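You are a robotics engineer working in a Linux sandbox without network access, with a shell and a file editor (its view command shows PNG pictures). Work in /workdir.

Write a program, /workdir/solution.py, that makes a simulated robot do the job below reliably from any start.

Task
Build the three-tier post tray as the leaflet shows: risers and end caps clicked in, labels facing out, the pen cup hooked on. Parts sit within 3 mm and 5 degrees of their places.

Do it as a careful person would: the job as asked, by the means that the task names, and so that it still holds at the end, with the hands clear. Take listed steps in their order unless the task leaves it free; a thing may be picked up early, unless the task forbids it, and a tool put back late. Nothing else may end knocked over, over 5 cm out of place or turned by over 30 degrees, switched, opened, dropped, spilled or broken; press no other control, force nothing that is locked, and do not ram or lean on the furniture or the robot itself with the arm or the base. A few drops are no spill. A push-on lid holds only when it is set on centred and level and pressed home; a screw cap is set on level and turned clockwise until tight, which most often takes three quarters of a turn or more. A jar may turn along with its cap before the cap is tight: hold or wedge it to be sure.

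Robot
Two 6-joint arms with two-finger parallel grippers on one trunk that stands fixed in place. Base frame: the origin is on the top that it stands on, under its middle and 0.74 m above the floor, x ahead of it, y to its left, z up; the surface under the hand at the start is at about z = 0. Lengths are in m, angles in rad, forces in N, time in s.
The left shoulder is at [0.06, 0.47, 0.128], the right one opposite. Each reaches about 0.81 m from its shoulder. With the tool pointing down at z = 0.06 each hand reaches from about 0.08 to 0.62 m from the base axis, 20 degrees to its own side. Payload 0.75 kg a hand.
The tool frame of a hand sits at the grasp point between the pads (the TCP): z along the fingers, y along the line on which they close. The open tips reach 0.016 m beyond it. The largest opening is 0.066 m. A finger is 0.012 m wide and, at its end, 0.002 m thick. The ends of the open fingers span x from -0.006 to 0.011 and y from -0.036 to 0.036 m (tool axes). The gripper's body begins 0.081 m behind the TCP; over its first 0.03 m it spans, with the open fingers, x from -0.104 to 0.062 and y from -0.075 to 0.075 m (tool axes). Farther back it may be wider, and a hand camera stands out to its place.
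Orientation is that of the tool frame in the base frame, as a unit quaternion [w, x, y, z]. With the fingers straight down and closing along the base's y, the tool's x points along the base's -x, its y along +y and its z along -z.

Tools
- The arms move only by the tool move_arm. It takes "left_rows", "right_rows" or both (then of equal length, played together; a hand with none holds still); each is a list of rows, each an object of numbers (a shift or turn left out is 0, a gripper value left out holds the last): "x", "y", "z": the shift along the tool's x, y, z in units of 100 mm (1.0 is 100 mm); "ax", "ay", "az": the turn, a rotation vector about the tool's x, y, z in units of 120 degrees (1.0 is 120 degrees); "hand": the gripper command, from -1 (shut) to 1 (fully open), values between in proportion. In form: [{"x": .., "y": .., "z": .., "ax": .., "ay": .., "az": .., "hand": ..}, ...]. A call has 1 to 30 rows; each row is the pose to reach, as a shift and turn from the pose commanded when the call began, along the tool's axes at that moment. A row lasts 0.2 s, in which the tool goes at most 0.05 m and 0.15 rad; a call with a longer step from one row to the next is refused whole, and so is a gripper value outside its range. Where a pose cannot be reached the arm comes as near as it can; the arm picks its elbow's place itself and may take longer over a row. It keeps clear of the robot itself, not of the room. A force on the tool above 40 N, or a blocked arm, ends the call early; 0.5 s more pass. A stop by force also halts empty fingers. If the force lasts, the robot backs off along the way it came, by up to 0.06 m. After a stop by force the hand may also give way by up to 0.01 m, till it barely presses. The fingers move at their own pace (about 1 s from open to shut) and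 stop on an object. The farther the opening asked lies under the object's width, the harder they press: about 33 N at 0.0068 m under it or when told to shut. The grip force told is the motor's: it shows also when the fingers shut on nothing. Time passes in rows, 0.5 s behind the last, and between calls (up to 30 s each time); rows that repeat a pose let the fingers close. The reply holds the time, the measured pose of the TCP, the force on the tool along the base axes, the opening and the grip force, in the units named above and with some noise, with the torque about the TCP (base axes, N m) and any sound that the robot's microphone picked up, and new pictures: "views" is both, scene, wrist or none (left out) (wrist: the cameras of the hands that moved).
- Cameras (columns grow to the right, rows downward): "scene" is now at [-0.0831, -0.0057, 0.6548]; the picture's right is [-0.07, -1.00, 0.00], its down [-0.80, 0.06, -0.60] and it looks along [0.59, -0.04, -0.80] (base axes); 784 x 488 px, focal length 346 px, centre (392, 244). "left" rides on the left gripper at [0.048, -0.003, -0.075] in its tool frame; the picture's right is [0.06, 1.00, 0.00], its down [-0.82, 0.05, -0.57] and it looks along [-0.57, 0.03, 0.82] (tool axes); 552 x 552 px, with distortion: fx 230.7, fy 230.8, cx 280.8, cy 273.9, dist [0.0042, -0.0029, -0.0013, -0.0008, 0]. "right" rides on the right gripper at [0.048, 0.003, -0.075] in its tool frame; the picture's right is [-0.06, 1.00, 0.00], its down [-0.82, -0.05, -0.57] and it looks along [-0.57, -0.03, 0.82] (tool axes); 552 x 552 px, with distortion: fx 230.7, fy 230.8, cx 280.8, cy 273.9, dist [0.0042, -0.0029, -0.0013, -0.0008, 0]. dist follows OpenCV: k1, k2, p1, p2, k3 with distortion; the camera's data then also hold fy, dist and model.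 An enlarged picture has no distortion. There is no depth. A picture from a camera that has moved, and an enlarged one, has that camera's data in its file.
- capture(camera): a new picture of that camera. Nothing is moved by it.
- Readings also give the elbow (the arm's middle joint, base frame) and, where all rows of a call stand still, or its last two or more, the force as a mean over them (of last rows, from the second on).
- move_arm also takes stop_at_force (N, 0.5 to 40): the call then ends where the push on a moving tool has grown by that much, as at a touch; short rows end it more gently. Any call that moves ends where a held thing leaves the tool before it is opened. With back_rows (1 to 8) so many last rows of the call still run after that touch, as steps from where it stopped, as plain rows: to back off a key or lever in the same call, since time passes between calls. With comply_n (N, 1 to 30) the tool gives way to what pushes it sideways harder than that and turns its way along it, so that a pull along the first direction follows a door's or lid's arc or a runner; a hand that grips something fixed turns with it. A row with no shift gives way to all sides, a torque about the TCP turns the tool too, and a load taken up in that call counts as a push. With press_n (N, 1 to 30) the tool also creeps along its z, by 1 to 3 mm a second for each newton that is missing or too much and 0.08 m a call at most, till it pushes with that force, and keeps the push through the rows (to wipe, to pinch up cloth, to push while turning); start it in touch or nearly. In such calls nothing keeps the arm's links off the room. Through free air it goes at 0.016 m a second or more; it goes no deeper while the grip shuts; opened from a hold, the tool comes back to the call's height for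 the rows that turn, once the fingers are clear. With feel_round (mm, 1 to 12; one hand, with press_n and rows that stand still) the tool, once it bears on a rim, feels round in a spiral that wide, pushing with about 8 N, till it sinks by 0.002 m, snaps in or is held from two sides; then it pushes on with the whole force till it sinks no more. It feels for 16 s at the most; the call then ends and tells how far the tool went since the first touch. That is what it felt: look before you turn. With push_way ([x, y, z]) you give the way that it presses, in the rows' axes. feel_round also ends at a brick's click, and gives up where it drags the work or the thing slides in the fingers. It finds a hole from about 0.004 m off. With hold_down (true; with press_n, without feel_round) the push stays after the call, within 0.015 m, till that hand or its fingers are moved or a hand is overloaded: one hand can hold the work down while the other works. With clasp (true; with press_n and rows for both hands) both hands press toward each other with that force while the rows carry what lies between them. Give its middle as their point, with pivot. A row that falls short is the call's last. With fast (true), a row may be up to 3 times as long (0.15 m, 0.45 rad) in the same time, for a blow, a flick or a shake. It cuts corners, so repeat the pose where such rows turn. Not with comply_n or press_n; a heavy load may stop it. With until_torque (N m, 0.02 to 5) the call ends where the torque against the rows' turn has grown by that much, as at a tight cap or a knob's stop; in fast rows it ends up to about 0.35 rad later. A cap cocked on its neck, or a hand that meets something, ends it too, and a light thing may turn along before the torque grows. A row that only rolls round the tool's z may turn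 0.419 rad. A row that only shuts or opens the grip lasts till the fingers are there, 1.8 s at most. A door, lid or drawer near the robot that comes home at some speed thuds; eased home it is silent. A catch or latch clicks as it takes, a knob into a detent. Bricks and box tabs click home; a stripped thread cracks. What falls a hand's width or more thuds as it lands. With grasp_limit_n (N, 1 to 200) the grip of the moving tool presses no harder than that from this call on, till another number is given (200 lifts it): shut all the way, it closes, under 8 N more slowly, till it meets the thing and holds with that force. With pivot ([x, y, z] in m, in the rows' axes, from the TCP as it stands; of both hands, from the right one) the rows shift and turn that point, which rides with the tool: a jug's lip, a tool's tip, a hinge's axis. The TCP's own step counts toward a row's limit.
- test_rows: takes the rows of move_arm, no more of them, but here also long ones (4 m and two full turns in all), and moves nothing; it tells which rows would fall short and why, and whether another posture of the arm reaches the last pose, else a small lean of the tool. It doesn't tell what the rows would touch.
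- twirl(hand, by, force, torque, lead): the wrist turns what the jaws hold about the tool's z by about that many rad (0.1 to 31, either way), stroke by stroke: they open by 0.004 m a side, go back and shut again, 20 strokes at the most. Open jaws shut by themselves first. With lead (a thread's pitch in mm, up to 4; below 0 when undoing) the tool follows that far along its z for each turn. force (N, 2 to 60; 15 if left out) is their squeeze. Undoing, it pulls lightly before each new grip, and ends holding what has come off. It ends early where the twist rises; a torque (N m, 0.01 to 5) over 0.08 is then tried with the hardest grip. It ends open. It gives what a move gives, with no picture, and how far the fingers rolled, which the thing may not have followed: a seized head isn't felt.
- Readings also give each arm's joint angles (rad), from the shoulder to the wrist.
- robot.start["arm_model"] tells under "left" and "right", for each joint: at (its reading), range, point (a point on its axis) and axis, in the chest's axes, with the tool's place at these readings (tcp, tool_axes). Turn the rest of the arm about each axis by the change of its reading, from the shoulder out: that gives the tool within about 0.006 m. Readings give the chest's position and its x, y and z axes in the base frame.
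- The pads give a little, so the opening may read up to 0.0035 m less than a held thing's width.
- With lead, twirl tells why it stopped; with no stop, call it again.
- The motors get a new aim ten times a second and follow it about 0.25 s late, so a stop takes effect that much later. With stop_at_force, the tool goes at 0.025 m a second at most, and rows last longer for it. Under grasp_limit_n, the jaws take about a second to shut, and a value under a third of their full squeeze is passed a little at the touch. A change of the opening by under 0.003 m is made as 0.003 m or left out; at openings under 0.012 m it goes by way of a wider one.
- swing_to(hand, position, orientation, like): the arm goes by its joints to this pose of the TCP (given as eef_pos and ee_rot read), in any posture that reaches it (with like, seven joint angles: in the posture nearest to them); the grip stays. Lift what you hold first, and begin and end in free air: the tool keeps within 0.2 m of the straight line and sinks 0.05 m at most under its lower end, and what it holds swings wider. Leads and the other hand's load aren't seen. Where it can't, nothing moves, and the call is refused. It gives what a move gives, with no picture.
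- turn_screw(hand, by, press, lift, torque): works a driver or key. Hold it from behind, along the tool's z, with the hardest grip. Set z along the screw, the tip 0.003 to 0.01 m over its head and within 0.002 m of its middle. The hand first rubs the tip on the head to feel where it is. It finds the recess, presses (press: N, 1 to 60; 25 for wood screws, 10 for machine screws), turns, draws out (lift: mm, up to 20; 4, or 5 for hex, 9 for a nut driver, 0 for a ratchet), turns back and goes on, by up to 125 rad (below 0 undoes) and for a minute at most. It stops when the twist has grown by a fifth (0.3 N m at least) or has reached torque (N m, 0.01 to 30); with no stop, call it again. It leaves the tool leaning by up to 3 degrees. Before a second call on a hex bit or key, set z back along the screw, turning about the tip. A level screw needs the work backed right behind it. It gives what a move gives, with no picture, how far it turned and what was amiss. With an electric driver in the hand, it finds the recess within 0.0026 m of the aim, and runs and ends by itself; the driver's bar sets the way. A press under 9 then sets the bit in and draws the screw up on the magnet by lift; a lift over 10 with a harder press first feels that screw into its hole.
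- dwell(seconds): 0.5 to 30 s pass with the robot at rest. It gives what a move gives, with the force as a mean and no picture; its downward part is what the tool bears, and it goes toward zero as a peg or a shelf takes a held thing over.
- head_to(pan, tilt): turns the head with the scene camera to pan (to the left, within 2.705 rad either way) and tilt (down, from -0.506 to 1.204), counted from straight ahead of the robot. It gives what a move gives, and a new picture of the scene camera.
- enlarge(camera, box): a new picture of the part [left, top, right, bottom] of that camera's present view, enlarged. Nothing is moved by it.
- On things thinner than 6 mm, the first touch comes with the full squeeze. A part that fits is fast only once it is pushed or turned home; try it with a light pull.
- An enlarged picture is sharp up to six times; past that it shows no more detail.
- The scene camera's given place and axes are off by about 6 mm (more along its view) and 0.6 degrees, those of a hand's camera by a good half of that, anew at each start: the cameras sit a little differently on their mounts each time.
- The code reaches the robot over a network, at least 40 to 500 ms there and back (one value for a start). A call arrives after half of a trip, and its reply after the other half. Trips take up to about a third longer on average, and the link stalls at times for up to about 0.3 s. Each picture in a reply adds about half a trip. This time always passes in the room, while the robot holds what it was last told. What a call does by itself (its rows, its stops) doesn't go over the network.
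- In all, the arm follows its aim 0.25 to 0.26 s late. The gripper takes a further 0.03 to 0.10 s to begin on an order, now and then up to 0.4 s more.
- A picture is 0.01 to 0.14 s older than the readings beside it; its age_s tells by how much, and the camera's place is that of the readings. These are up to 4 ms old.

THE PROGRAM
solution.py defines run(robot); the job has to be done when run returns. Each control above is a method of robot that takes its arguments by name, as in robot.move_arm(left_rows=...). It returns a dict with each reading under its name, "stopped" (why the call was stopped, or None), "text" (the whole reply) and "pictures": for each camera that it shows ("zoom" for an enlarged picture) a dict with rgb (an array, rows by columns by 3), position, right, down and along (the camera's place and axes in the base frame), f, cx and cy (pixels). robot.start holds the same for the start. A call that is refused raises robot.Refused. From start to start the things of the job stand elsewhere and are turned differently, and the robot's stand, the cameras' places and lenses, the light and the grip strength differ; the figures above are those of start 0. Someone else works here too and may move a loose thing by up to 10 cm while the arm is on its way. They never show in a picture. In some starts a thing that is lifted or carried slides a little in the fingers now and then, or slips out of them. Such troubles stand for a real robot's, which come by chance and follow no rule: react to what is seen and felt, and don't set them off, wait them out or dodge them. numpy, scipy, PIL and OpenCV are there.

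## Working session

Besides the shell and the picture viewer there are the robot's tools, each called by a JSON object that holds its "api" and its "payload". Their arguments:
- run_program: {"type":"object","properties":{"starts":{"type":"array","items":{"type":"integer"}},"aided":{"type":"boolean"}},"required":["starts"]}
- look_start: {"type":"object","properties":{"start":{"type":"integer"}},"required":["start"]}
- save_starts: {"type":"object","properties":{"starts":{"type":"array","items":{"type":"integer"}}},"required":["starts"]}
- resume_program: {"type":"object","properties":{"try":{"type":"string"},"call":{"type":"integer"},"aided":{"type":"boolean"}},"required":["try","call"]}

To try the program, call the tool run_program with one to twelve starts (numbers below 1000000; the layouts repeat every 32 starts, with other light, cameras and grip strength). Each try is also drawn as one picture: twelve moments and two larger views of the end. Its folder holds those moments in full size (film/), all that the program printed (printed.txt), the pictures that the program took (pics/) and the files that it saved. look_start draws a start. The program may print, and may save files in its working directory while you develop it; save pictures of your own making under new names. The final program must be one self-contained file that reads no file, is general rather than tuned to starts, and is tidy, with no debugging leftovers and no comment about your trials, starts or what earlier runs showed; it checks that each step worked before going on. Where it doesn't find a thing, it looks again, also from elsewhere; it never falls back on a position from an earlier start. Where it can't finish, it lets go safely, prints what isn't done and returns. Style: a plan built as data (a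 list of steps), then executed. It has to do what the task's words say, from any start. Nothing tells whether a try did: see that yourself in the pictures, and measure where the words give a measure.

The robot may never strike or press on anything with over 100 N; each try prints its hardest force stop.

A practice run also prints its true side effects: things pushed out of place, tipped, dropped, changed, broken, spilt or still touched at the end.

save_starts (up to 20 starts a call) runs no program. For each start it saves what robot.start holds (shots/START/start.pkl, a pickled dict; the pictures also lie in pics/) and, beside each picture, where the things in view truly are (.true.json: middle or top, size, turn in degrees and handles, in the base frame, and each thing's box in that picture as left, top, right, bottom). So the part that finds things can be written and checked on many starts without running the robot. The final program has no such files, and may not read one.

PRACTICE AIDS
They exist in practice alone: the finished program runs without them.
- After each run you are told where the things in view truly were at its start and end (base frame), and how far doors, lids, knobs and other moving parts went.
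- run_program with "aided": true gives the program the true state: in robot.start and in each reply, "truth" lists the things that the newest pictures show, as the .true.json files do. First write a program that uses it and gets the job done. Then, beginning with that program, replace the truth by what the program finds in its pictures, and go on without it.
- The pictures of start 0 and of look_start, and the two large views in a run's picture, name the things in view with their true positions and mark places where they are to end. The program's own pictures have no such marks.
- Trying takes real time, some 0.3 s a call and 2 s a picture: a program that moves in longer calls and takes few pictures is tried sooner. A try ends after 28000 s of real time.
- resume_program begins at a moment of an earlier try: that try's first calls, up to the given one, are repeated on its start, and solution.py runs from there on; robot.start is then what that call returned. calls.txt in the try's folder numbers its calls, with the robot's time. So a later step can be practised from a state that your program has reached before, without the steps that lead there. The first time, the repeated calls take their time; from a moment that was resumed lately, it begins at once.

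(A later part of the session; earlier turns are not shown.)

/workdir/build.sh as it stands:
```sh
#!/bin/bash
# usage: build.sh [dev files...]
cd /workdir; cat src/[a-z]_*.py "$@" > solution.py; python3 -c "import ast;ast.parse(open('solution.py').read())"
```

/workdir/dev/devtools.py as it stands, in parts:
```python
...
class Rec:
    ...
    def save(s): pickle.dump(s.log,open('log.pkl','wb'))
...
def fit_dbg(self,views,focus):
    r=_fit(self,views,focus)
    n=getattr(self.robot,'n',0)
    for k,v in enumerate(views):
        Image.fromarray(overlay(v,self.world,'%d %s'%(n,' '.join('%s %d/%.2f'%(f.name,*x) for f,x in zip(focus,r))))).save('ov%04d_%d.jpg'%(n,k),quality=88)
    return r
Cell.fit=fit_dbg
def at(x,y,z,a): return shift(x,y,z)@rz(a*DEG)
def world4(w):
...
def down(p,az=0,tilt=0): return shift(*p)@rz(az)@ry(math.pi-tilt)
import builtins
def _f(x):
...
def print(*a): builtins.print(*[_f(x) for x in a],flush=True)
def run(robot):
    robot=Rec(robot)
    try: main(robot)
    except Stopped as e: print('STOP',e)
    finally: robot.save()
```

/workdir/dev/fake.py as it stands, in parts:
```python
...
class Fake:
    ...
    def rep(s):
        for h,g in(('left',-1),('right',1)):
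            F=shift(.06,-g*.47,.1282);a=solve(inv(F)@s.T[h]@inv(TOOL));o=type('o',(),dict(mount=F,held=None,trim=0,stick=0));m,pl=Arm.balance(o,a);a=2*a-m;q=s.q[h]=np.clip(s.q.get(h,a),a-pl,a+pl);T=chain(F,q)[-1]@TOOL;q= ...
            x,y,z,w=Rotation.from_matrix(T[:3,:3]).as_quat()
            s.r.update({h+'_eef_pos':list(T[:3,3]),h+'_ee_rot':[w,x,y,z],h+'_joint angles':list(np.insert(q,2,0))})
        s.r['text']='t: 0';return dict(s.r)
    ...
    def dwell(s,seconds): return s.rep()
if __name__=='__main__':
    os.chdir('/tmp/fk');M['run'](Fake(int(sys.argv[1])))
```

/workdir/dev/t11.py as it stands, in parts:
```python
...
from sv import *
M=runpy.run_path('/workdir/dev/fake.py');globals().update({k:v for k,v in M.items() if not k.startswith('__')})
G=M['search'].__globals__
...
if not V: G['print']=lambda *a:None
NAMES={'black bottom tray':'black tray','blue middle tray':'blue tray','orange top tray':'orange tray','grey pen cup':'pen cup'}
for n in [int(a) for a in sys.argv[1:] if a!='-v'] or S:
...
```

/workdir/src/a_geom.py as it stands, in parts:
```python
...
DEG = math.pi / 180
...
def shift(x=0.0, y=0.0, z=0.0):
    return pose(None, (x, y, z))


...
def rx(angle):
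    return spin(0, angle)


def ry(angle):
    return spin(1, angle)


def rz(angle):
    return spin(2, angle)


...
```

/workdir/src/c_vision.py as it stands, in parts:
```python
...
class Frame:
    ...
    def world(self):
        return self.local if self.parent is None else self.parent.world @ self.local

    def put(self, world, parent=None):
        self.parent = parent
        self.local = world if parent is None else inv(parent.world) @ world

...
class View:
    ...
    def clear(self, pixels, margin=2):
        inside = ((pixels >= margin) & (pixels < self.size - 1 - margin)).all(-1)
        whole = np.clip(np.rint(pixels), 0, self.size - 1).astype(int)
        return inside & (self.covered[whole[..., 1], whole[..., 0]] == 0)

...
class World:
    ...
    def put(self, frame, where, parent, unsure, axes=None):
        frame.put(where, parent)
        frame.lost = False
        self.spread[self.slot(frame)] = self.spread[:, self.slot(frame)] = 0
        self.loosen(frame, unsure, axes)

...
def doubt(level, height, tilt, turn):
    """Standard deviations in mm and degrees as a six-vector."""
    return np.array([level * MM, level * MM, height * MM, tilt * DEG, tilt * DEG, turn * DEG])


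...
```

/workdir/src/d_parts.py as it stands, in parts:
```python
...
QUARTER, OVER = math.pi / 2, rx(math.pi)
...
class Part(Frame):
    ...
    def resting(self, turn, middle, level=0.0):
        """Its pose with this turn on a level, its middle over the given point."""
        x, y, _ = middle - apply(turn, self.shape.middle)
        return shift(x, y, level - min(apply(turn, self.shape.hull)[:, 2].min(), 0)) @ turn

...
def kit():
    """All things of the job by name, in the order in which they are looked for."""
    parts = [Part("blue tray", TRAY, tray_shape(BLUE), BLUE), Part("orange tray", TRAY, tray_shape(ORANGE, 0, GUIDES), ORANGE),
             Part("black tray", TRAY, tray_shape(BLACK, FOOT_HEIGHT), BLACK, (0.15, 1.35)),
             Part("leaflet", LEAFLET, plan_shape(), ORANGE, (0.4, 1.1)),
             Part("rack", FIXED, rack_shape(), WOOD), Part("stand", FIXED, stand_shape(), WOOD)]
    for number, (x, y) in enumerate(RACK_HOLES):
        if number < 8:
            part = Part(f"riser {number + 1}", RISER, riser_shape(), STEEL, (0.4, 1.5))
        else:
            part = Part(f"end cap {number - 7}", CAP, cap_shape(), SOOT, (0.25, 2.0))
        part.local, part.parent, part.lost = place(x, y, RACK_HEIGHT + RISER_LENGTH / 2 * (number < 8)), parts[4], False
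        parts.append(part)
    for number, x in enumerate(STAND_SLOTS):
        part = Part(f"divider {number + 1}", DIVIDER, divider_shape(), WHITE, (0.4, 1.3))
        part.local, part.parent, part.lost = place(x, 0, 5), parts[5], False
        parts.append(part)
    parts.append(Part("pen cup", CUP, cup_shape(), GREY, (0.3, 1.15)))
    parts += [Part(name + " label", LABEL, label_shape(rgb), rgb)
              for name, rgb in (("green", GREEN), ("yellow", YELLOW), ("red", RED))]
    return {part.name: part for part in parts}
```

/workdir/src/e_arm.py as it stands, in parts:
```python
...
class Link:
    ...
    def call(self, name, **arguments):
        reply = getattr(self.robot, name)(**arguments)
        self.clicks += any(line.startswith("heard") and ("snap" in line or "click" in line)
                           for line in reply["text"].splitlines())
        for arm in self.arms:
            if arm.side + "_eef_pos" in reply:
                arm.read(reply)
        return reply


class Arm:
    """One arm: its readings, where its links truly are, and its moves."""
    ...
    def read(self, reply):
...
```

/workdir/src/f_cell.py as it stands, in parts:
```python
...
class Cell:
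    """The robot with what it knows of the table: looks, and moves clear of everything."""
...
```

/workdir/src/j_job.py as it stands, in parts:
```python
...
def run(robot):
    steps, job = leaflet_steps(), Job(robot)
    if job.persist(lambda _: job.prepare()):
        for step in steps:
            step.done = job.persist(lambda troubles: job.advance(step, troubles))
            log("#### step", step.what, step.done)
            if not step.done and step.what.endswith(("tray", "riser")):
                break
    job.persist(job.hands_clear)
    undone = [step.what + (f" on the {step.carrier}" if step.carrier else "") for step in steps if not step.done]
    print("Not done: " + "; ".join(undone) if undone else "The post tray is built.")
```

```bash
sub(f,"-0.0015, 0.003)\n        return text\n","-0.0015, 0.003)\n")
sub(f,"return self.follow(self.line","self.follow(self.line")
sub(f,"; returns the replies' text.",".")
sub(f,"return self.play(aims + aims[-1:])","self.play(aims + aims[-1:])")
sub(f,'''    def grip(self, opening):
        self.play([self.aim] * 3, opening)
''','''    def grip(self, opening):
        if not self.anchored:
            self.anchor()
        self.play([self.aim] * 3, opening)
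''')
f='/workdir/src/f_cell.py'
sub(f,'''        self.robot, self.world = robot, World()
        self.arms = [Arm(robot, self.world, side) for side in ("left", "right")]
''','''        self.link, self.world = Link(robot), World()
        self.arms = self.link.arms = [Arm(self.link, self.world, side) for side in ("left", "right")]
''')
sub(f,'''        reply = self.robot.capture(camera=name)
        for each in self.arms:
            if each.side + "_eef_pos" in reply:
                each.read(reply)
''','''        reply = self.link.call("capture", camera=name)
''')
sub(f,"self.robot.enlarge(camera=name,",'self.link.call("enlarge", camera=name,')
sub(f,'''    def watch(self, *focus):
        corners = np.vstack([apply(thing.world, thing.shape.corners) for thing in focus])
        return self.fit([self.enlarge(self.overview, corners)], focus)
''','''    def close_up(self, *things):
        return self.enlarge(self.overview, np.vstack([apply(thing.world, thing.shape.corners) for thing in things]))

    def watch(self, *focus):
        return self.fit([self.close_up(*focus)], focus)
''')
sub(f,"if np.abs(other.joints - PARKED)[:3].max() > 0.1 and goal is not PARKED:","if not other.parked and goal is not PARKED:")
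sub('/workdir/src/d_parts.py',"        self.lost, self.read, self.fitted, self.backdrop = True, kind is not LABEL, False, None\n",
"        self.lost, self.read, self.clicked, self.fitted = True, kind is not LABEL, False, False\n        self.backdrop, self.origin, self.searches = None, None, 0\n")
sub('/workdir/src/j_job.py','''        for arm in cell.arms:
            arm.rise()
''','')
f='/workdir/src/g_find.py'
s=open(f).read()
s+='''

def check(cell, part):
    """Looks closely whether a thing is still where it was; if it is not, it is lost."""
    view = cell.close_up(part)
    cell.world.loosen(part, doubt(1, 0, 0, 0.5) * (part.parent is None))
    cell.fit([view], [part])
    edges = Edges(view, cell.world.things, [thing for thing in cell.world.things if thing.rides(part)], 1)
    due, met = np.sum([(0, 0)] + [edges.support(thing) for thing in edges.things], axis=0)
    log("check", part.name, due, met / max(due, 1))
    part.lost = due > 10 and met < 0.2 * due


def back_in_place(cell, part):
    """Whether a part that was lost from the hand has stayed where it was taken from."""
    if part.origin:
        cell.world.put(part, *part.origin, doubt(1.5, 1, 2, 2))
        (due, share), = cell.watch(part)
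        log("origin", part.name, due, share)
        part.lost, part.origin = due < 10 or share < 0.35, None
    return not part.lost
'''
s=s.replace('''    cell.fit([best[2]], [part])
''','''    cell.fit([best[2]], [part])
    raise_clear(cell, part, best[2])
''').replace('''def ink(''','''def raise_clear(cell, part, view):
    """Moves a small part toward the camera until it lies on what it would else be sunk in."""
    way = view.camera.world[:3, 3] - part.middle
    others = [thing for thing in cell.world.things if thing is not part and thing.shape.radius > 0.09]
    for rise in np.arange(7 * (part.shape.radius < 0.09)) * MM:
        dots = apply(part.world, part.shape.dots) + way * rise / way[2]
        if all(thing.shape.distance(apply(inv(thing.world), dots)).min() > -0.8 * MM for thing in others):
            part.local = shift(*way * rise / way[2]) @ part.local
            break


def ink(''').replace("print('   ink'","log('   ink'").replace("print('   guess'","log('   guess'")
open(f,'w').write(s)
E
grep -n "heard" runs/013_start4/printed.txt | head -3; python3 - <<'E'
import pickle
L=pickle.load(open('/workdir/runs/013_start4/log.pkl','rb'))
for n,k,d in L:
    if 'heard' in d['text']: print(repr(d['text'])); print(d.keys()); break
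for n,k,d in L:
    if n=='capture': print(repr(d['text'])[:300]); print(d.keys()); break
E
```

```text
69:   #92 t=116 heard: snap
89:   #114 t=143 heard: snap
118:   #145 t=185 heard: snap
"t: 116.0\nleft_eef_pos: [0.3436, -0.0516, 0.1104]\nleft_ee_rot: [0.188, 0.468, 0.858, -0.097]\nleft_force: [3.1, -4.3, 22.0]\nleft_moment: [0.14, 0.03, 0.03]\nleft_opening: 0.0091\nleft_grip_force: 0.1\nleft_joint angles: [1.089, 0.588, 0.0, 1.157, -0.056, 0.974, 0.11]\nleft_elbow: [0.1599, 0.2789, 0.344]\nright_eef_pos: [0.2321, -0.4692, 0.3331]\nright_ee_rot: [0.047, 0.0, 0.999, -0.001]\nright_force: [2.7, 1.9, 3.1]\nright_moment: [-0.03, 0.08, -0.09]\nright_opening: 0.0659\nright_grip_force: 0.0\nright_joint angles: [0.009, -0.6, 0.0, 1.749, -0.003, 1.901, 0.007]\nright_elbow: [-0.0599, -0.471, 0.4092]\nleft joints allow a turn about the tool's z of: [3.142, -2.793]\nchest position: [-0.0001, -0.0, 0.1281]\nchest axes: [[1.0, 0.0, 0.0002], [0.0, 1.0, 0.0], [-0.0002, 0.0, 1.0]]\nhead pan, tilt: [0.042, 0.979]\nheard: snap"
dict_keys(['stopped', 'text', 't', 'left_eef_pos', 'left_ee_rot', 'left_force', 'left_moment', 'left_opening', 'left_grip_force', 'left_joint angles', 'left_elbow', 'right_eef_pos', 'right_ee_rot', 'right_force', 'right_moment', 'right_opening', 'right_grip_force', 'right_joint angles', 'right_elbow', "left joints allow a turn about the tool's z of", 'chest position', 'chest axes', 'head pan, tilt', 'heard', 'pictures'])
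'taken'
dict_keys(['stopped', 'text', 'taken', 'pictures'])
```

```bash
cd /workdir && python3 - <<'E'
def sub(f,a,b,n=1):
    s=open(f).read();assert s.count(a)>=1,(f,a);open(f,'w').write(s.replace(a,b) if n==0 else s.replace(a,b,n))
sub('/workdir/src/e_arm.py','''        self.clicks += any(line.startswith("heard") and ("snap" in line or "click" in line)
                           for line in reply["text"].splitlines())
''','''        self.clicks += any(word in str(reply.get("heard")) for word in ("snap", "click"))
''')
s=open('/workdir/dev/devtools.py').read()
s=s[:s.index('def at(x,y,z,a)')]+s[s.index('import builtins'):s.index('def run(robot)')]+'''log=print
_run=run
def run(robot):
    robot=Rec(robot)
    try: (globals().get('main') or _run)(robot)
    finally: robot.save()
'''
open('/workdir/dev/devtools.py','w').write(s)
E
sed -i "s/    n=getattr(self.robot,'n',0)/    n=getattr(self.link.robot,'n',0)/" dev/devtools.py
python3 - <<'E'
import json
for n in (12,16,18,27):
    for cam in('scene','left','right'):
        j=json.load(open(f'/workdir/shots/{n}/pics/000_{cam}.true.json'));j=j['things'] if isinstance(j,dict) else j
        print(n,cam,[(t['name'],t['centre'],t['yaw'],t['tilt']) for t in j if 'cap' in t['name'] and t['tilt']>5], {t['name'] for t in j if not any(k in t['name'] for k in('tray','label','riser','cap','cup','divider'))})
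E
cat > dev/plan.py <<'E'
"""plans the whole job on a layout with true places and an ideal arm"""
import sys,runpy,time,json
M=runpy.run_path('/workdir/dev/fake.py');globals().update({k:v for k,v in M.items() if not k.startswith('__')})
G=M['search'].__globals__;os.chdir('/tmp/fk')
V='-v' in sys.argv
OUT=[]
def log(*a):
    if V or str(a[0]).startswith(('==','site','Trouble','Not','The post')): OUT.append(' '.join(str(G['_f'](x)) for x in a))
    if V: print(OUT[-1])
G['log']=G['print']=log
NAMES={'black bottom tray':'black tray','blue middle tray':'blue tray','orange top tray':'orange tray','grey pen cup':'pen cup'}
LYING={(14,'yellow'):rx(-QUARTER)@rz(0),(15,'red'):rx(-QUARTER),(19,'yellow'):rx(QUARTER),(24,'red'):rx(QUARTER)}
CAPS={12:(.187,.214,180),16:(.165,.025,-100),18:(.237,.164,180),27:(.233,.219,-45)}
def layout(n,parts):
    P={}
    for cam in('scene','left','right'):
        j=json.load(open(f'/workdir/shots/{n}/pics/000_{cam}.true.json'));j=j['things'] if isinstance(j,dict) else j
        for t in j:
            nm=NAMES.get(t['name'],t['name'])
            if nm in parts: P[nm]=shift(*t['centre'])@rz(t['yaw']*DEG)@LYING.get((n,nm.split()[0]),np.eye(4))@shift(*-parts[nm].shape.middle)
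            if 'divider' in nm: d=t['centre']
    x=.2735 if d[0]>.25 else .2235
    P['stand']=shift(x,d[1]);P['rack']=shift(x-.0145,d[1]+.6105);P['leaflet']=shift(x+.25,d[1]+.52)@ry(.515)
    for k in('black tray','blue tray','orange tray'): P[k][2,3]=.003*(k[:3]=='bla')
    if n in CAPS:
        x,y,a=CAPS[n];P['end cap 4']=parts['end cap 4'].resting(rz(a*DEG)@rx(QUARTER)@rx(math.pi),np.array([x,y,0]))
    return P
class Ideal(Fake):
    def move_arm(s,**k):
        r=super().move_arm(**k)
        for a in JOB[0].cell.arms:
            rows=k.get(a.side+'_rows')
            if rows and rows[-1].get('hand')==-1 and WIDTH: s.r[a.side+'_opening']=max(WIDTH[-1]-.0015,.0017)
        return s.rep()
JOB=[];WIDTH=[]
def go(n,prep=None):
    OUT.clear()
    def search(cell,part,view):
        cell.world.put(part,P[part.name],None,doubt(1,1,1,1));part.read=True;return True
    def check(cell,part): part.lost=part.name=='end cap 4' and n in CAPS and part.parent is not None
    G.update(search=search,check=check)
    init=Job.__init__
    def new(s,r):
        init(s,r);JOB[:]=[s];P.update(layout(n,s.parts))
    P={};Job.__init__=new
    try: G['_run'](Ideal(n))
    finally: Job.__init__=init
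_take=G['take']
def take(cell,part,grasp,wary=True): WIDTH.append(grasp.width);_take(cell,part,grasp,wary);WIDTH.clear()
G['take']=take
_push=Arm.push
def push(s,f,p,j=None): s.link.clicks+=max(f)>10
Arm.push=push
Cell.fit=lambda s,v,f:[(50,.7)]*len(f)
Arm.find_fingers=lambda s,v:(0,s.lens);Arm.cover=lambda s,v:None;Job.stirred=lambda *a:False;G['Sketch']=lambda *a:None
if __name__=='__main__':
  for n in [int(a) for a in sys.argv[1:] if a!='-v']:
    t=time.time();go(n)
    short=[]
    for l in OUT:
        w=l.split()
        if l.startswith('== fit'): short.append('%s%s%.1f'%(w[2][:3]+w[3][0]*(w[3]=='tray'),'L' if 'left' in w else 'R',float(w[-1])))
        elif l.startswith('== lay'): short.append('LAY-%s%s%.1f'%(w[2][:3],'L' if 'left' in w else 'R',float(l.split(']')[1].split()[0])))
        else: short.append('<'+l+'>')
    print(n,'%.0fs'%(time.time()-t),' '.join(short),flush=True)
E
./build.sh dev/devtools.py && python3 dev/plan.py 4
```

```text
12 scene [] set()
12 left [] set()
12 right [] set()
16 scene [] set()
16 left [] set()
16 right [] set()
18 scene [] set()
18 left [] set()
18 right [] set()
27 scene [] set()
27 left [] set()
27 right [] set()Traceback (most recent call last):
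  File "/workdir/dev/plan.py", line 65, in <module>
    print(n,'%.0fs'%(time.time()-t),' '.join(short),flush=True)
    ~~~~~^^^^^^^^^^^^^^^^^^^^^^^^^^^^^^^^^^^^^^^^^^^^^^^^^^^^^^
TypeError: print() got an unexpected keyword argument 'flush'
```

```bash
cd /workdir && ls && wc -l src/* dev/* && cat build.sh && cat dev/plan.py
```

```text
build.sh
dev
pics
runs
shots
solution.py
src
start0
   104 src/a_geom.py
   145 src/b_shapes.py
   316 src/c_vision.py
   167 src/d_parts.py
   319 src/e_arm.py
   150 src/f_cell.py
   209 src/g_find.py
   153 src/h_grasp.py
   220 src/i_skills.py
   307 src/j_job.py
    82 dev/D.pkl
    66 dev/base0.py
    52 dev/devtools.py
    36 dev/fake.py
    41 dev/fing.py
     1 dev/finger.npy
    34 dev/fr.py
    33 dev/fr2.py
    23 dev/hands.pkl
    27 dev/jt.py
    27 dev/k1.py
    30 dev/lib.py
    13 dev/mont.py
     2 dev/mounts.npy
    87 dev/p1_geom.py
   126 dev/p2_shapes.py
   258 dev/p4_vision.py
    67 dev/parts_cal.py
    65 dev/plan.py
    17 dev/site_study.py
    12 dev/sv.py
    28 dev/t1.py
    40 dev/t10.py
    41 dev/t11.py
    11 dev/t12.py
    18 dev/t13.py
    15 dev/t14.py
    12 dev/t2.py
    39 dev/t3.py
    53 dev/t4.py
    18 dev/t5.py
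    30 dev/t6.py
    67 dev/t7.py
     8 dev/t8.py
    25 dev/t9.py
    71 dev/x1.py
    65 dev/x2.py
    54 dev/x3.py
    34 dev/x4.py
    22 dev/x5.py
    20 dev/x6.py
  3860 total
#!/bin/bash
# usage: build.sh [dev files...]
cd /workdir; cat src/[a-z]_*.py "$@" > solution.py; python3 -c "import ast;ast.parse(open('solution.py').read())"
"""plans the whole job on a layout with true places and an ideal arm"""
import sys,runpy,time,json
M=runpy.run_path('/workdir/dev/fake.py');globals().update({k:v for k,v in M.items() if not k.startswith('__')})
G=M['search'].__globals__;os.chdir('/tmp/fk')
V='-v' in sys.argv
OUT=[]
def log(*a):
    if V or str(a[0]).startswith(('==','site','Trouble','Not','The post')): OUT.append(' '.join(str(G['_f'](x)) for x in a))
    if V: print(OUT[-1])
G['log']=G['print']=log
NAMES={'black bottom tray':'black tray','blue middle tray':'blue tray','orange top tray':'orange tray','grey pen cup':'pen cup'}
LYING={(14,'yellow'):rx(-QUARTER)@rz(0),(15,'red'):rx(-QUARTER),(19,'yellow'):rx(QUARTER),(24,'red'):rx(QUARTER)}
CAPS={12:(.187,.214,180),16:(.165,.025,-100),18:(.237,.164,180),27:(.233,.219,-45)}
def layout(n,parts):
    P={}
    for cam in('scene','left','right'):
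        j=json.load(open(f'/workdir/shots/{n}/pics/000_{cam}.true.json'));j=j['things'] if isinstance(j,dict) else j
        for t in j:
            nm=NAMES.get(t['name'],t['name'])
            if nm in parts: P[nm]=shift(*t['centre'])@rz(t['yaw']*DEG)@LYING.get((n,nm.split()[0]),np.eye(4))@shift(*-parts[nm].shape.middle)
            if 'divider' in nm: d=t['centre']
    x=.2735 if d[0]>.25 else .2235
    P['stand']=shift(x,d[1]);P['rack']=shift(x-.0145,d[1]+.6105);P['leaflet']=shift(x+.25,d[1]+.52)@ry(.515)
    for k in('black tray','blue tray','orange tray'): P[k][2,3]=.003*(k[:3]=='bla')
    if n in CAPS:
        x,y,a=CAPS[n];P['end cap 4']=parts['end cap 4'].resting(rz(a*DEG)@rx(QUARTER)@rx(math.pi),np.array([x,y,0]))
    return P
class Ideal(Fake):
    def move_arm(s,**k):
        r=super().move_arm(**k)
        for a in JOB[0].cell.arms:
            rows=k.get(a.side+'_rows')
            if rows and rows[-1].get('hand')==-1 and WIDTH: s.r[a.side+'_opening']=max(WIDTH[-1]-.0015,.0017)
        return s.rep()
JOB=[];WIDTH=[]
def go(n,prep=None):
    OUT.clear()
    def search(cell,part,view):
        cell.world.put(part,P[part.name],None,doubt(1,1,1,1));part.read=True;return True
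    def check(cell,part): part.lost=part.name=='end cap 4' and n in CAPS and part.parent is not None
    G.update(search=search,check=check)
    init=Job.__init__
    def new(s,r):
        init(s,r);JOB[:]=[s];P.update(layout(n,s.parts))
    P={};Job.__init__=new
    try: G['_run'](Ideal(n))
    finally: Job.__init__=init
_take=G['take']
def take(cell,part,grasp,wary=True): WIDTH.append(grasp.width);_take(cell,part,grasp,wary);WIDTH.clear()
G['take']=take
_push=Arm.push
def push(s,f,p,j=None): s.link.clicks+=max(f)>10
Arm.push=push
Cell.fit=lambda s,v,f:[(50,.7)]*len(f)
Arm.find_fingers=lambda s,v:(0,s.lens);Arm.cover=lambda s,v:None;Job.stirred=lambda *a:False;G['Sketch']=lambda *a:None
if __name__=='__main__':
  for n in [int(a) for a in sys.argv[1:] if a!='-v']:
    t=time.time();go(n)
    short=[]
    for l in OUT:
        w=l.split()
        if l.startswith('== fit'): short.append('%s%s%.1f'%(w[2][:3]+w[3][0]*(w[3]=='tray'),'L' if 'left' in w else 'R',float(w[-1])))
        elif l.startswith('== lay'): short.append('LAY-%s%s%.1f'%(w[2][:3],'L' if 'left' in w else 'R',float(l.split(']')[1].split()[0])))
        else: short.append('<'+l+'>')
    print(n,'%.0fs'%(time.time()-t),' '.join(short),flush=True)
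```

```bash
cd /workdir && cat src/a_geom.py src/b_shapes.py
```

```text
import math
from dataclasses import dataclass

import cv2
import numpy as np
from scipy import ndimage
from scipy.linalg import block_diag
from scipy.optimize import least_squares
from scipy.spatial.transform import Rotation

MM = 0.001
DEG = math.pi / 180
UP = np.array([0.0, 0.0, 1.0])


# ---------------------------------------------------------------- poses

def rot(vector):
    return cv2.Rodrigues(np.asarray(vector, float))[0]


def rotvec(matrix):
    return Rotation.from_matrix(matrix[:3, :3]).as_rotvec()


def pose(turn=None, origin=(0, 0, 0)):
    result = np.eye(4)
    if turn is not None:
        result[:3, :3] = turn
    result[:3, 3] = origin
    return result


def shift(x=0.0, y=0.0, z=0.0):
    return pose(None, (x, y, z))


def spin(axis, angle):
    result = np.eye(4)
    a, b = (axis + 1) % 3, (axis + 2) % 3
    result[a, a] = result[b, b] = math.cos(angle)
    result[b, a] = math.sin(angle)
    result[a, b] = -result[b, a]
    return result


def rx(angle):
    return spin(0, angle)


def ry(angle):
    return spin(1, angle)


def rz(angle):
    return spin(2, angle)


def place(x=0.0, y=0.0, z=0.0, turn=0.0):
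    """A level pose from mm and degrees."""
    return shift(x * MM, y * MM, z * MM) @ rz(turn * DEG)


def inv(frame):
    back = frame[:3, :3].T
    return pose(back, -back @ frame[:3, 3])


def apply(frame, points):
    return np.asarray(points, float) @ frame[:3, :3].T + frame[:3, 3]


def twist(frame):
    return np.concatenate([frame[:3, 3], rotvec(frame)])


def untwist(vector):
    return pose(rot(vector[3:]), vector[:3])


def heading(frame):
    return math.atan2(frame[1, 0], frame[0, 0])


def lean(frame):
    return math.acos(np.clip(frame[2, 2], -1, 1))


def wrap(angle):
    return (angle + math.pi) % (2 * math.pi) - math.pi


def norm(vector):
    return float(np.linalg.norm(vector))


def unit(vector):
    return np.asarray(vector, float) / max(norm(vector), 1e-12)


def blend(first, second, part):
    turn = rotvec(first[:3, :3].T @ second[:3, :3])
    return pose(first[:3, :3] @ rot(turn * part), first[:3, 3] + (second[:3, 3] - first[:3, 3]) * part)


# ---------------------------------------------------------------- shapes

TABLE_RGB = (190, 190, 180)
BLACK, BLUE, ORANGE = (64, 64, 63), (45, 80, 135), (182, 90, 22)
GREEN, YELLOW, RED = (55, 130, 62), (190, 152, 35), (172, 56, 48)
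WOOD, STEEL, GREY, WHITE = (156, 123, 80), (140, 135, 120), (100, 102, 98), (200, 200, 190)
HOLE, SOOT = (12, 12, 12), (40, 40, 38)
RING = np.array([rz(k * 30 * DEG)[:3, 0] for k in range(12)])


def lattice(low, high, gap):
    steps = [np.linspace(a, b, math.ceil((b - a) / gap) + 1) for a, b in zip(low, high)]
    return np.stack(np.meshgrid(*steps), -1).reshape(-1, len(steps))


class Shape:
    """Boxes and upright cones in a part's own frame, given in mm, with their edges."""

    def __init__(self):
        self.boxes, self.cones = [], []

    def box(self, x, y, z, rgb, side=0.6, trim=0.0):
        """side: brightness of upright faces; trim: how far the upright corners are rounded."""
        self.boxes.append((*np.sort([x, y, z]).ravel() * MM, *rgb, side, trim * MM))
        return self

    def cone(self, x, y, z, radii, rgb, side=0.6):
        self.cones.append((*np.array([x, y, *z, *radii]) * MM, *rgb, side))
        return self

    def done(self):
        boxes = np.array(self.boxes, float).reshape(-1, 11)
        self.cones = np.array(self.cones, float).reshape(-1, 10)
        self.low, self.high = boxes[:, 0:6:2], boxes[:, 1:6:2]
        self.rgb = np.vstack([boxes[:, 6:9], self.cones[:, 6:9]])
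        self.side = np.concatenate([boxes[:, 9], self.cones[:, 9]])
        lines = []
        for index, (low, high) in enumerate(zip(self.low, self.high)):
            trim = boxes[index, 10]
            for axis in range(2 if trim else 3):
                others = [k for k in range(3) if k != axis]
                for a in (low[others[0]], high[others[0]]):
                    for b in (low[others[1]], high[others[1]]):
                        ends = np.array([low + trim, high - trim])
                        ends[:, others] = a, b
                        lines.append((*ends.ravel(), index))
        self.lines = np.array(lines).reshape(-1, 7)
        self.hulls = [lattice(low, high, 9) for low, high in zip(self.low, self.high)]
        dots = [lattice(low, high, 0.012) for low, high in zip(self.low, self.high)]
        for x, y, z0, z1, r0, r1 in self.cones[:, :6]:
            rings = [RING * radius + (x, y, z) for z, radius in np.linspace((z0, r0), (z1, r1), 2 + int((z1 - z0) / 0.012))]
            self.hulls.append(np.vstack([rings[0], rings[-1]]))
            dots += [ring[::2] for ring in rings]
        self.hull, dots = np.vstack(self.hulls), np.vstack(dots)
        self.dots = dots[np.unique(np.rint(dots / 0.006), axis=0, return_index=True)[1]]
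        self.least, self.most = self.hull.min(0), self.hull.max(0)
        self.corners, self.middle = lattice(self.least, self.most, 9), (self.least + self.most) / 2
        self.radius = norm(self.most - self.middle)
        return self

    def distance(self, points):
        """From each point to the nearest solid; below zero inside it."""
        points, cones = points[:, None], self.cones
        outs = [np.maximum(self.low - points, points - self.high),
                np.stack([np.linalg.norm(points[..., :2] - cones[:, :2], axis=2) - cones[:, 4:6].max(1),
                          np.maximum(cones[:, 2] - points[..., 2], points[..., 2] - cones[:, 3])], -1)]
        return np.hstack([np.linalg.norm(np.maximum(out, 0), axis=2) + np.minimum(out.max(2), 0) for out in outs]).min(1)

    def edges(self, eye, gap):
        """Points, tangents and solid numbers on all edges and outlines as seen from eye, gap (rad) apart."""
        lines = [self.lines]
        points, tangents, owners = [], [], []
        for k, (x, y, z0, z1, r0, r1) in enumerate(self.cones[:, :6]):
            index = len(self.low) + k
            away = math.hypot(eye[0] - x, eye[1] - y)
            ratio = (r0 + (r1 - r0) * (eye[2] - z0) / (z1 - z0)) / max(away, 1e-6)
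            if abs(ratio) < 1 and z1 - z0 > MM:
                for sign in (-1, 1):
                    angle = math.atan2(eye[1] - y, eye[0] - x) + sign * math.acos(ratio)
                    c, s = math.cos(angle), math.sin(angle)
                    lines.append([[x + r0 * c, y + r0 * s, z0, x + r1 * c, y + r1 * s, z1, index]])
            for z, radius in ((z0, r0), (z1, r1))[int(z1 - z0 < 0.2 * MM):]:
                count = int(np.clip(2 * math.pi * radius / (gap * math.hypot(away, eye[2] - z)), 6, 90))
                angle = np.arange(count) * 2 * math.pi / count
                c, s = np.cos(angle), np.sin(angle)
                points.append(np.stack([x + radius * c, y + radius * s, z + 0 * c], 1))
                tangents.append(np.stack([-s, c, 0 * c], 1))
                owners.append(np.full(count, index))
        lines = np.vstack(lines)
        if len(lines):
            first, second = lines[:, :3] - eye, lines[:, 3:6] - eye
            near, far = np.linalg.norm(first, axis=1), np.linalg.norm(second, axis=1)
            span = np.arccos(np.clip((first * second).sum(1) / (near * far), -1, 1))
            counts = np.minimum(span / gap + 0.5, 150).astype(int)
            which = np.repeat(np.arange(len(lines)), counts)
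            part = (np.arange(len(which)) - np.repeat(np.cumsum(counts) - counts, counts) + 0.5) / counts[which]
            part = part * near[which] / (part * near[which] + (1 - part) * far[which])
            run = (second - first)[which]
            points.append(lines[which, :3] + part[:, None] * run)
            tangents.append(run / np.linalg.norm(run, axis=1)[:, None])
            owners.append(lines[which, 6].astype(int))
        return np.vstack(points), np.vstack(tangents), np.concatenate(owners)

    def cast(self, eye, rays):
        """Depth, solid number and surface normal of the first hit of each ray."""
        rays = np.where(np.abs(rays) < 1e-9, 1e-9, rays)
        count = len(rays)
        rows = np.arange(count)
        depth, owner, normal = np.full(count, np.inf), np.zeros(count, int), np.zeros((count, 3))
        if len(self.low):
            a, b = (self.low - eye) / rays[:, None], (self.high - eye) / rays[:, None]
            enter, leave = np.minimum(a, b), np.maximum(a, b)
            hit = np.maximum(np.maximum(enter[..., 0], enter[..., 1]), enter[..., 2])
            out = np.minimum(np.minimum(leave[..., 0], leave[..., 1]), leave[..., 2])
            hit[(hit > out) | (hit < 0)] = np.inf
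            owner = hit.argmin(1)
            depth = hit[rows, owner]
            axis = enter[rows, owner].argmax(1)
            normal[rows, axis] = -np.sign(rays[rows, axis])
        if len(self.cones):
            x, y, z0, z1, r0, r1 = self.cones[:, :6].T
            dx, dy, dz = rays.T[:, :, None]
            ox, oy, slope = eye[0] - x, eye[1] - y, (r1 - r0) / (z1 - z0)
            radius = r0 + slope * (eye[2] - z0)
            a = dx * dx + dy * dy - (slope * dz) ** 2 + 1e-15
            b = ox * dx + oy * dy - radius * slope * dz
            root = b * b - a * (ox * ox + oy * oy - radius * radius)
            wall = (-b - np.sqrt(np.maximum(root, 0))) / a
            height = eye[2] + wall * dz
            wall[(root < 0) | (height < z0) | (height > z1) | (wall < 0)] = np.inf
            lid = (np.where(dz < 0, z1, z0) - eye[2]) / dz
            lid[((ox + lid * dx) ** 2 + (oy + lid * dy) ** 2 > np.where(dz < 0, r1, r0) ** 2) | (lid < 0)] = np.inf
            best = np.minimum(wall, lid).argmin(1)
            wall, lid = wall[rows, best], lid[rows, best]
            at = np.nonzero(np.minimum(wall, lid) < depth)[0]
            best, flat = best[at], (lid < wall)[at]
            depth[at], owner[at] = np.minimum(wall, lid)[at], len(self.low) + best
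            outward = eye[:2] + depth[at, None] * rays[at, :2] - self.cones[best, :2]
            outward /= np.linalg.norm(outward, axis=1)[:, None] + 1e-12
            faces = np.column_stack([outward, -slope[best]]) / np.hypot(1, slope[best])[:, None]
            faces[flat] = -np.sign(rays[at[flat], 2:]) * UP
            normal[at] = faces
        return depth, owner, normal
```

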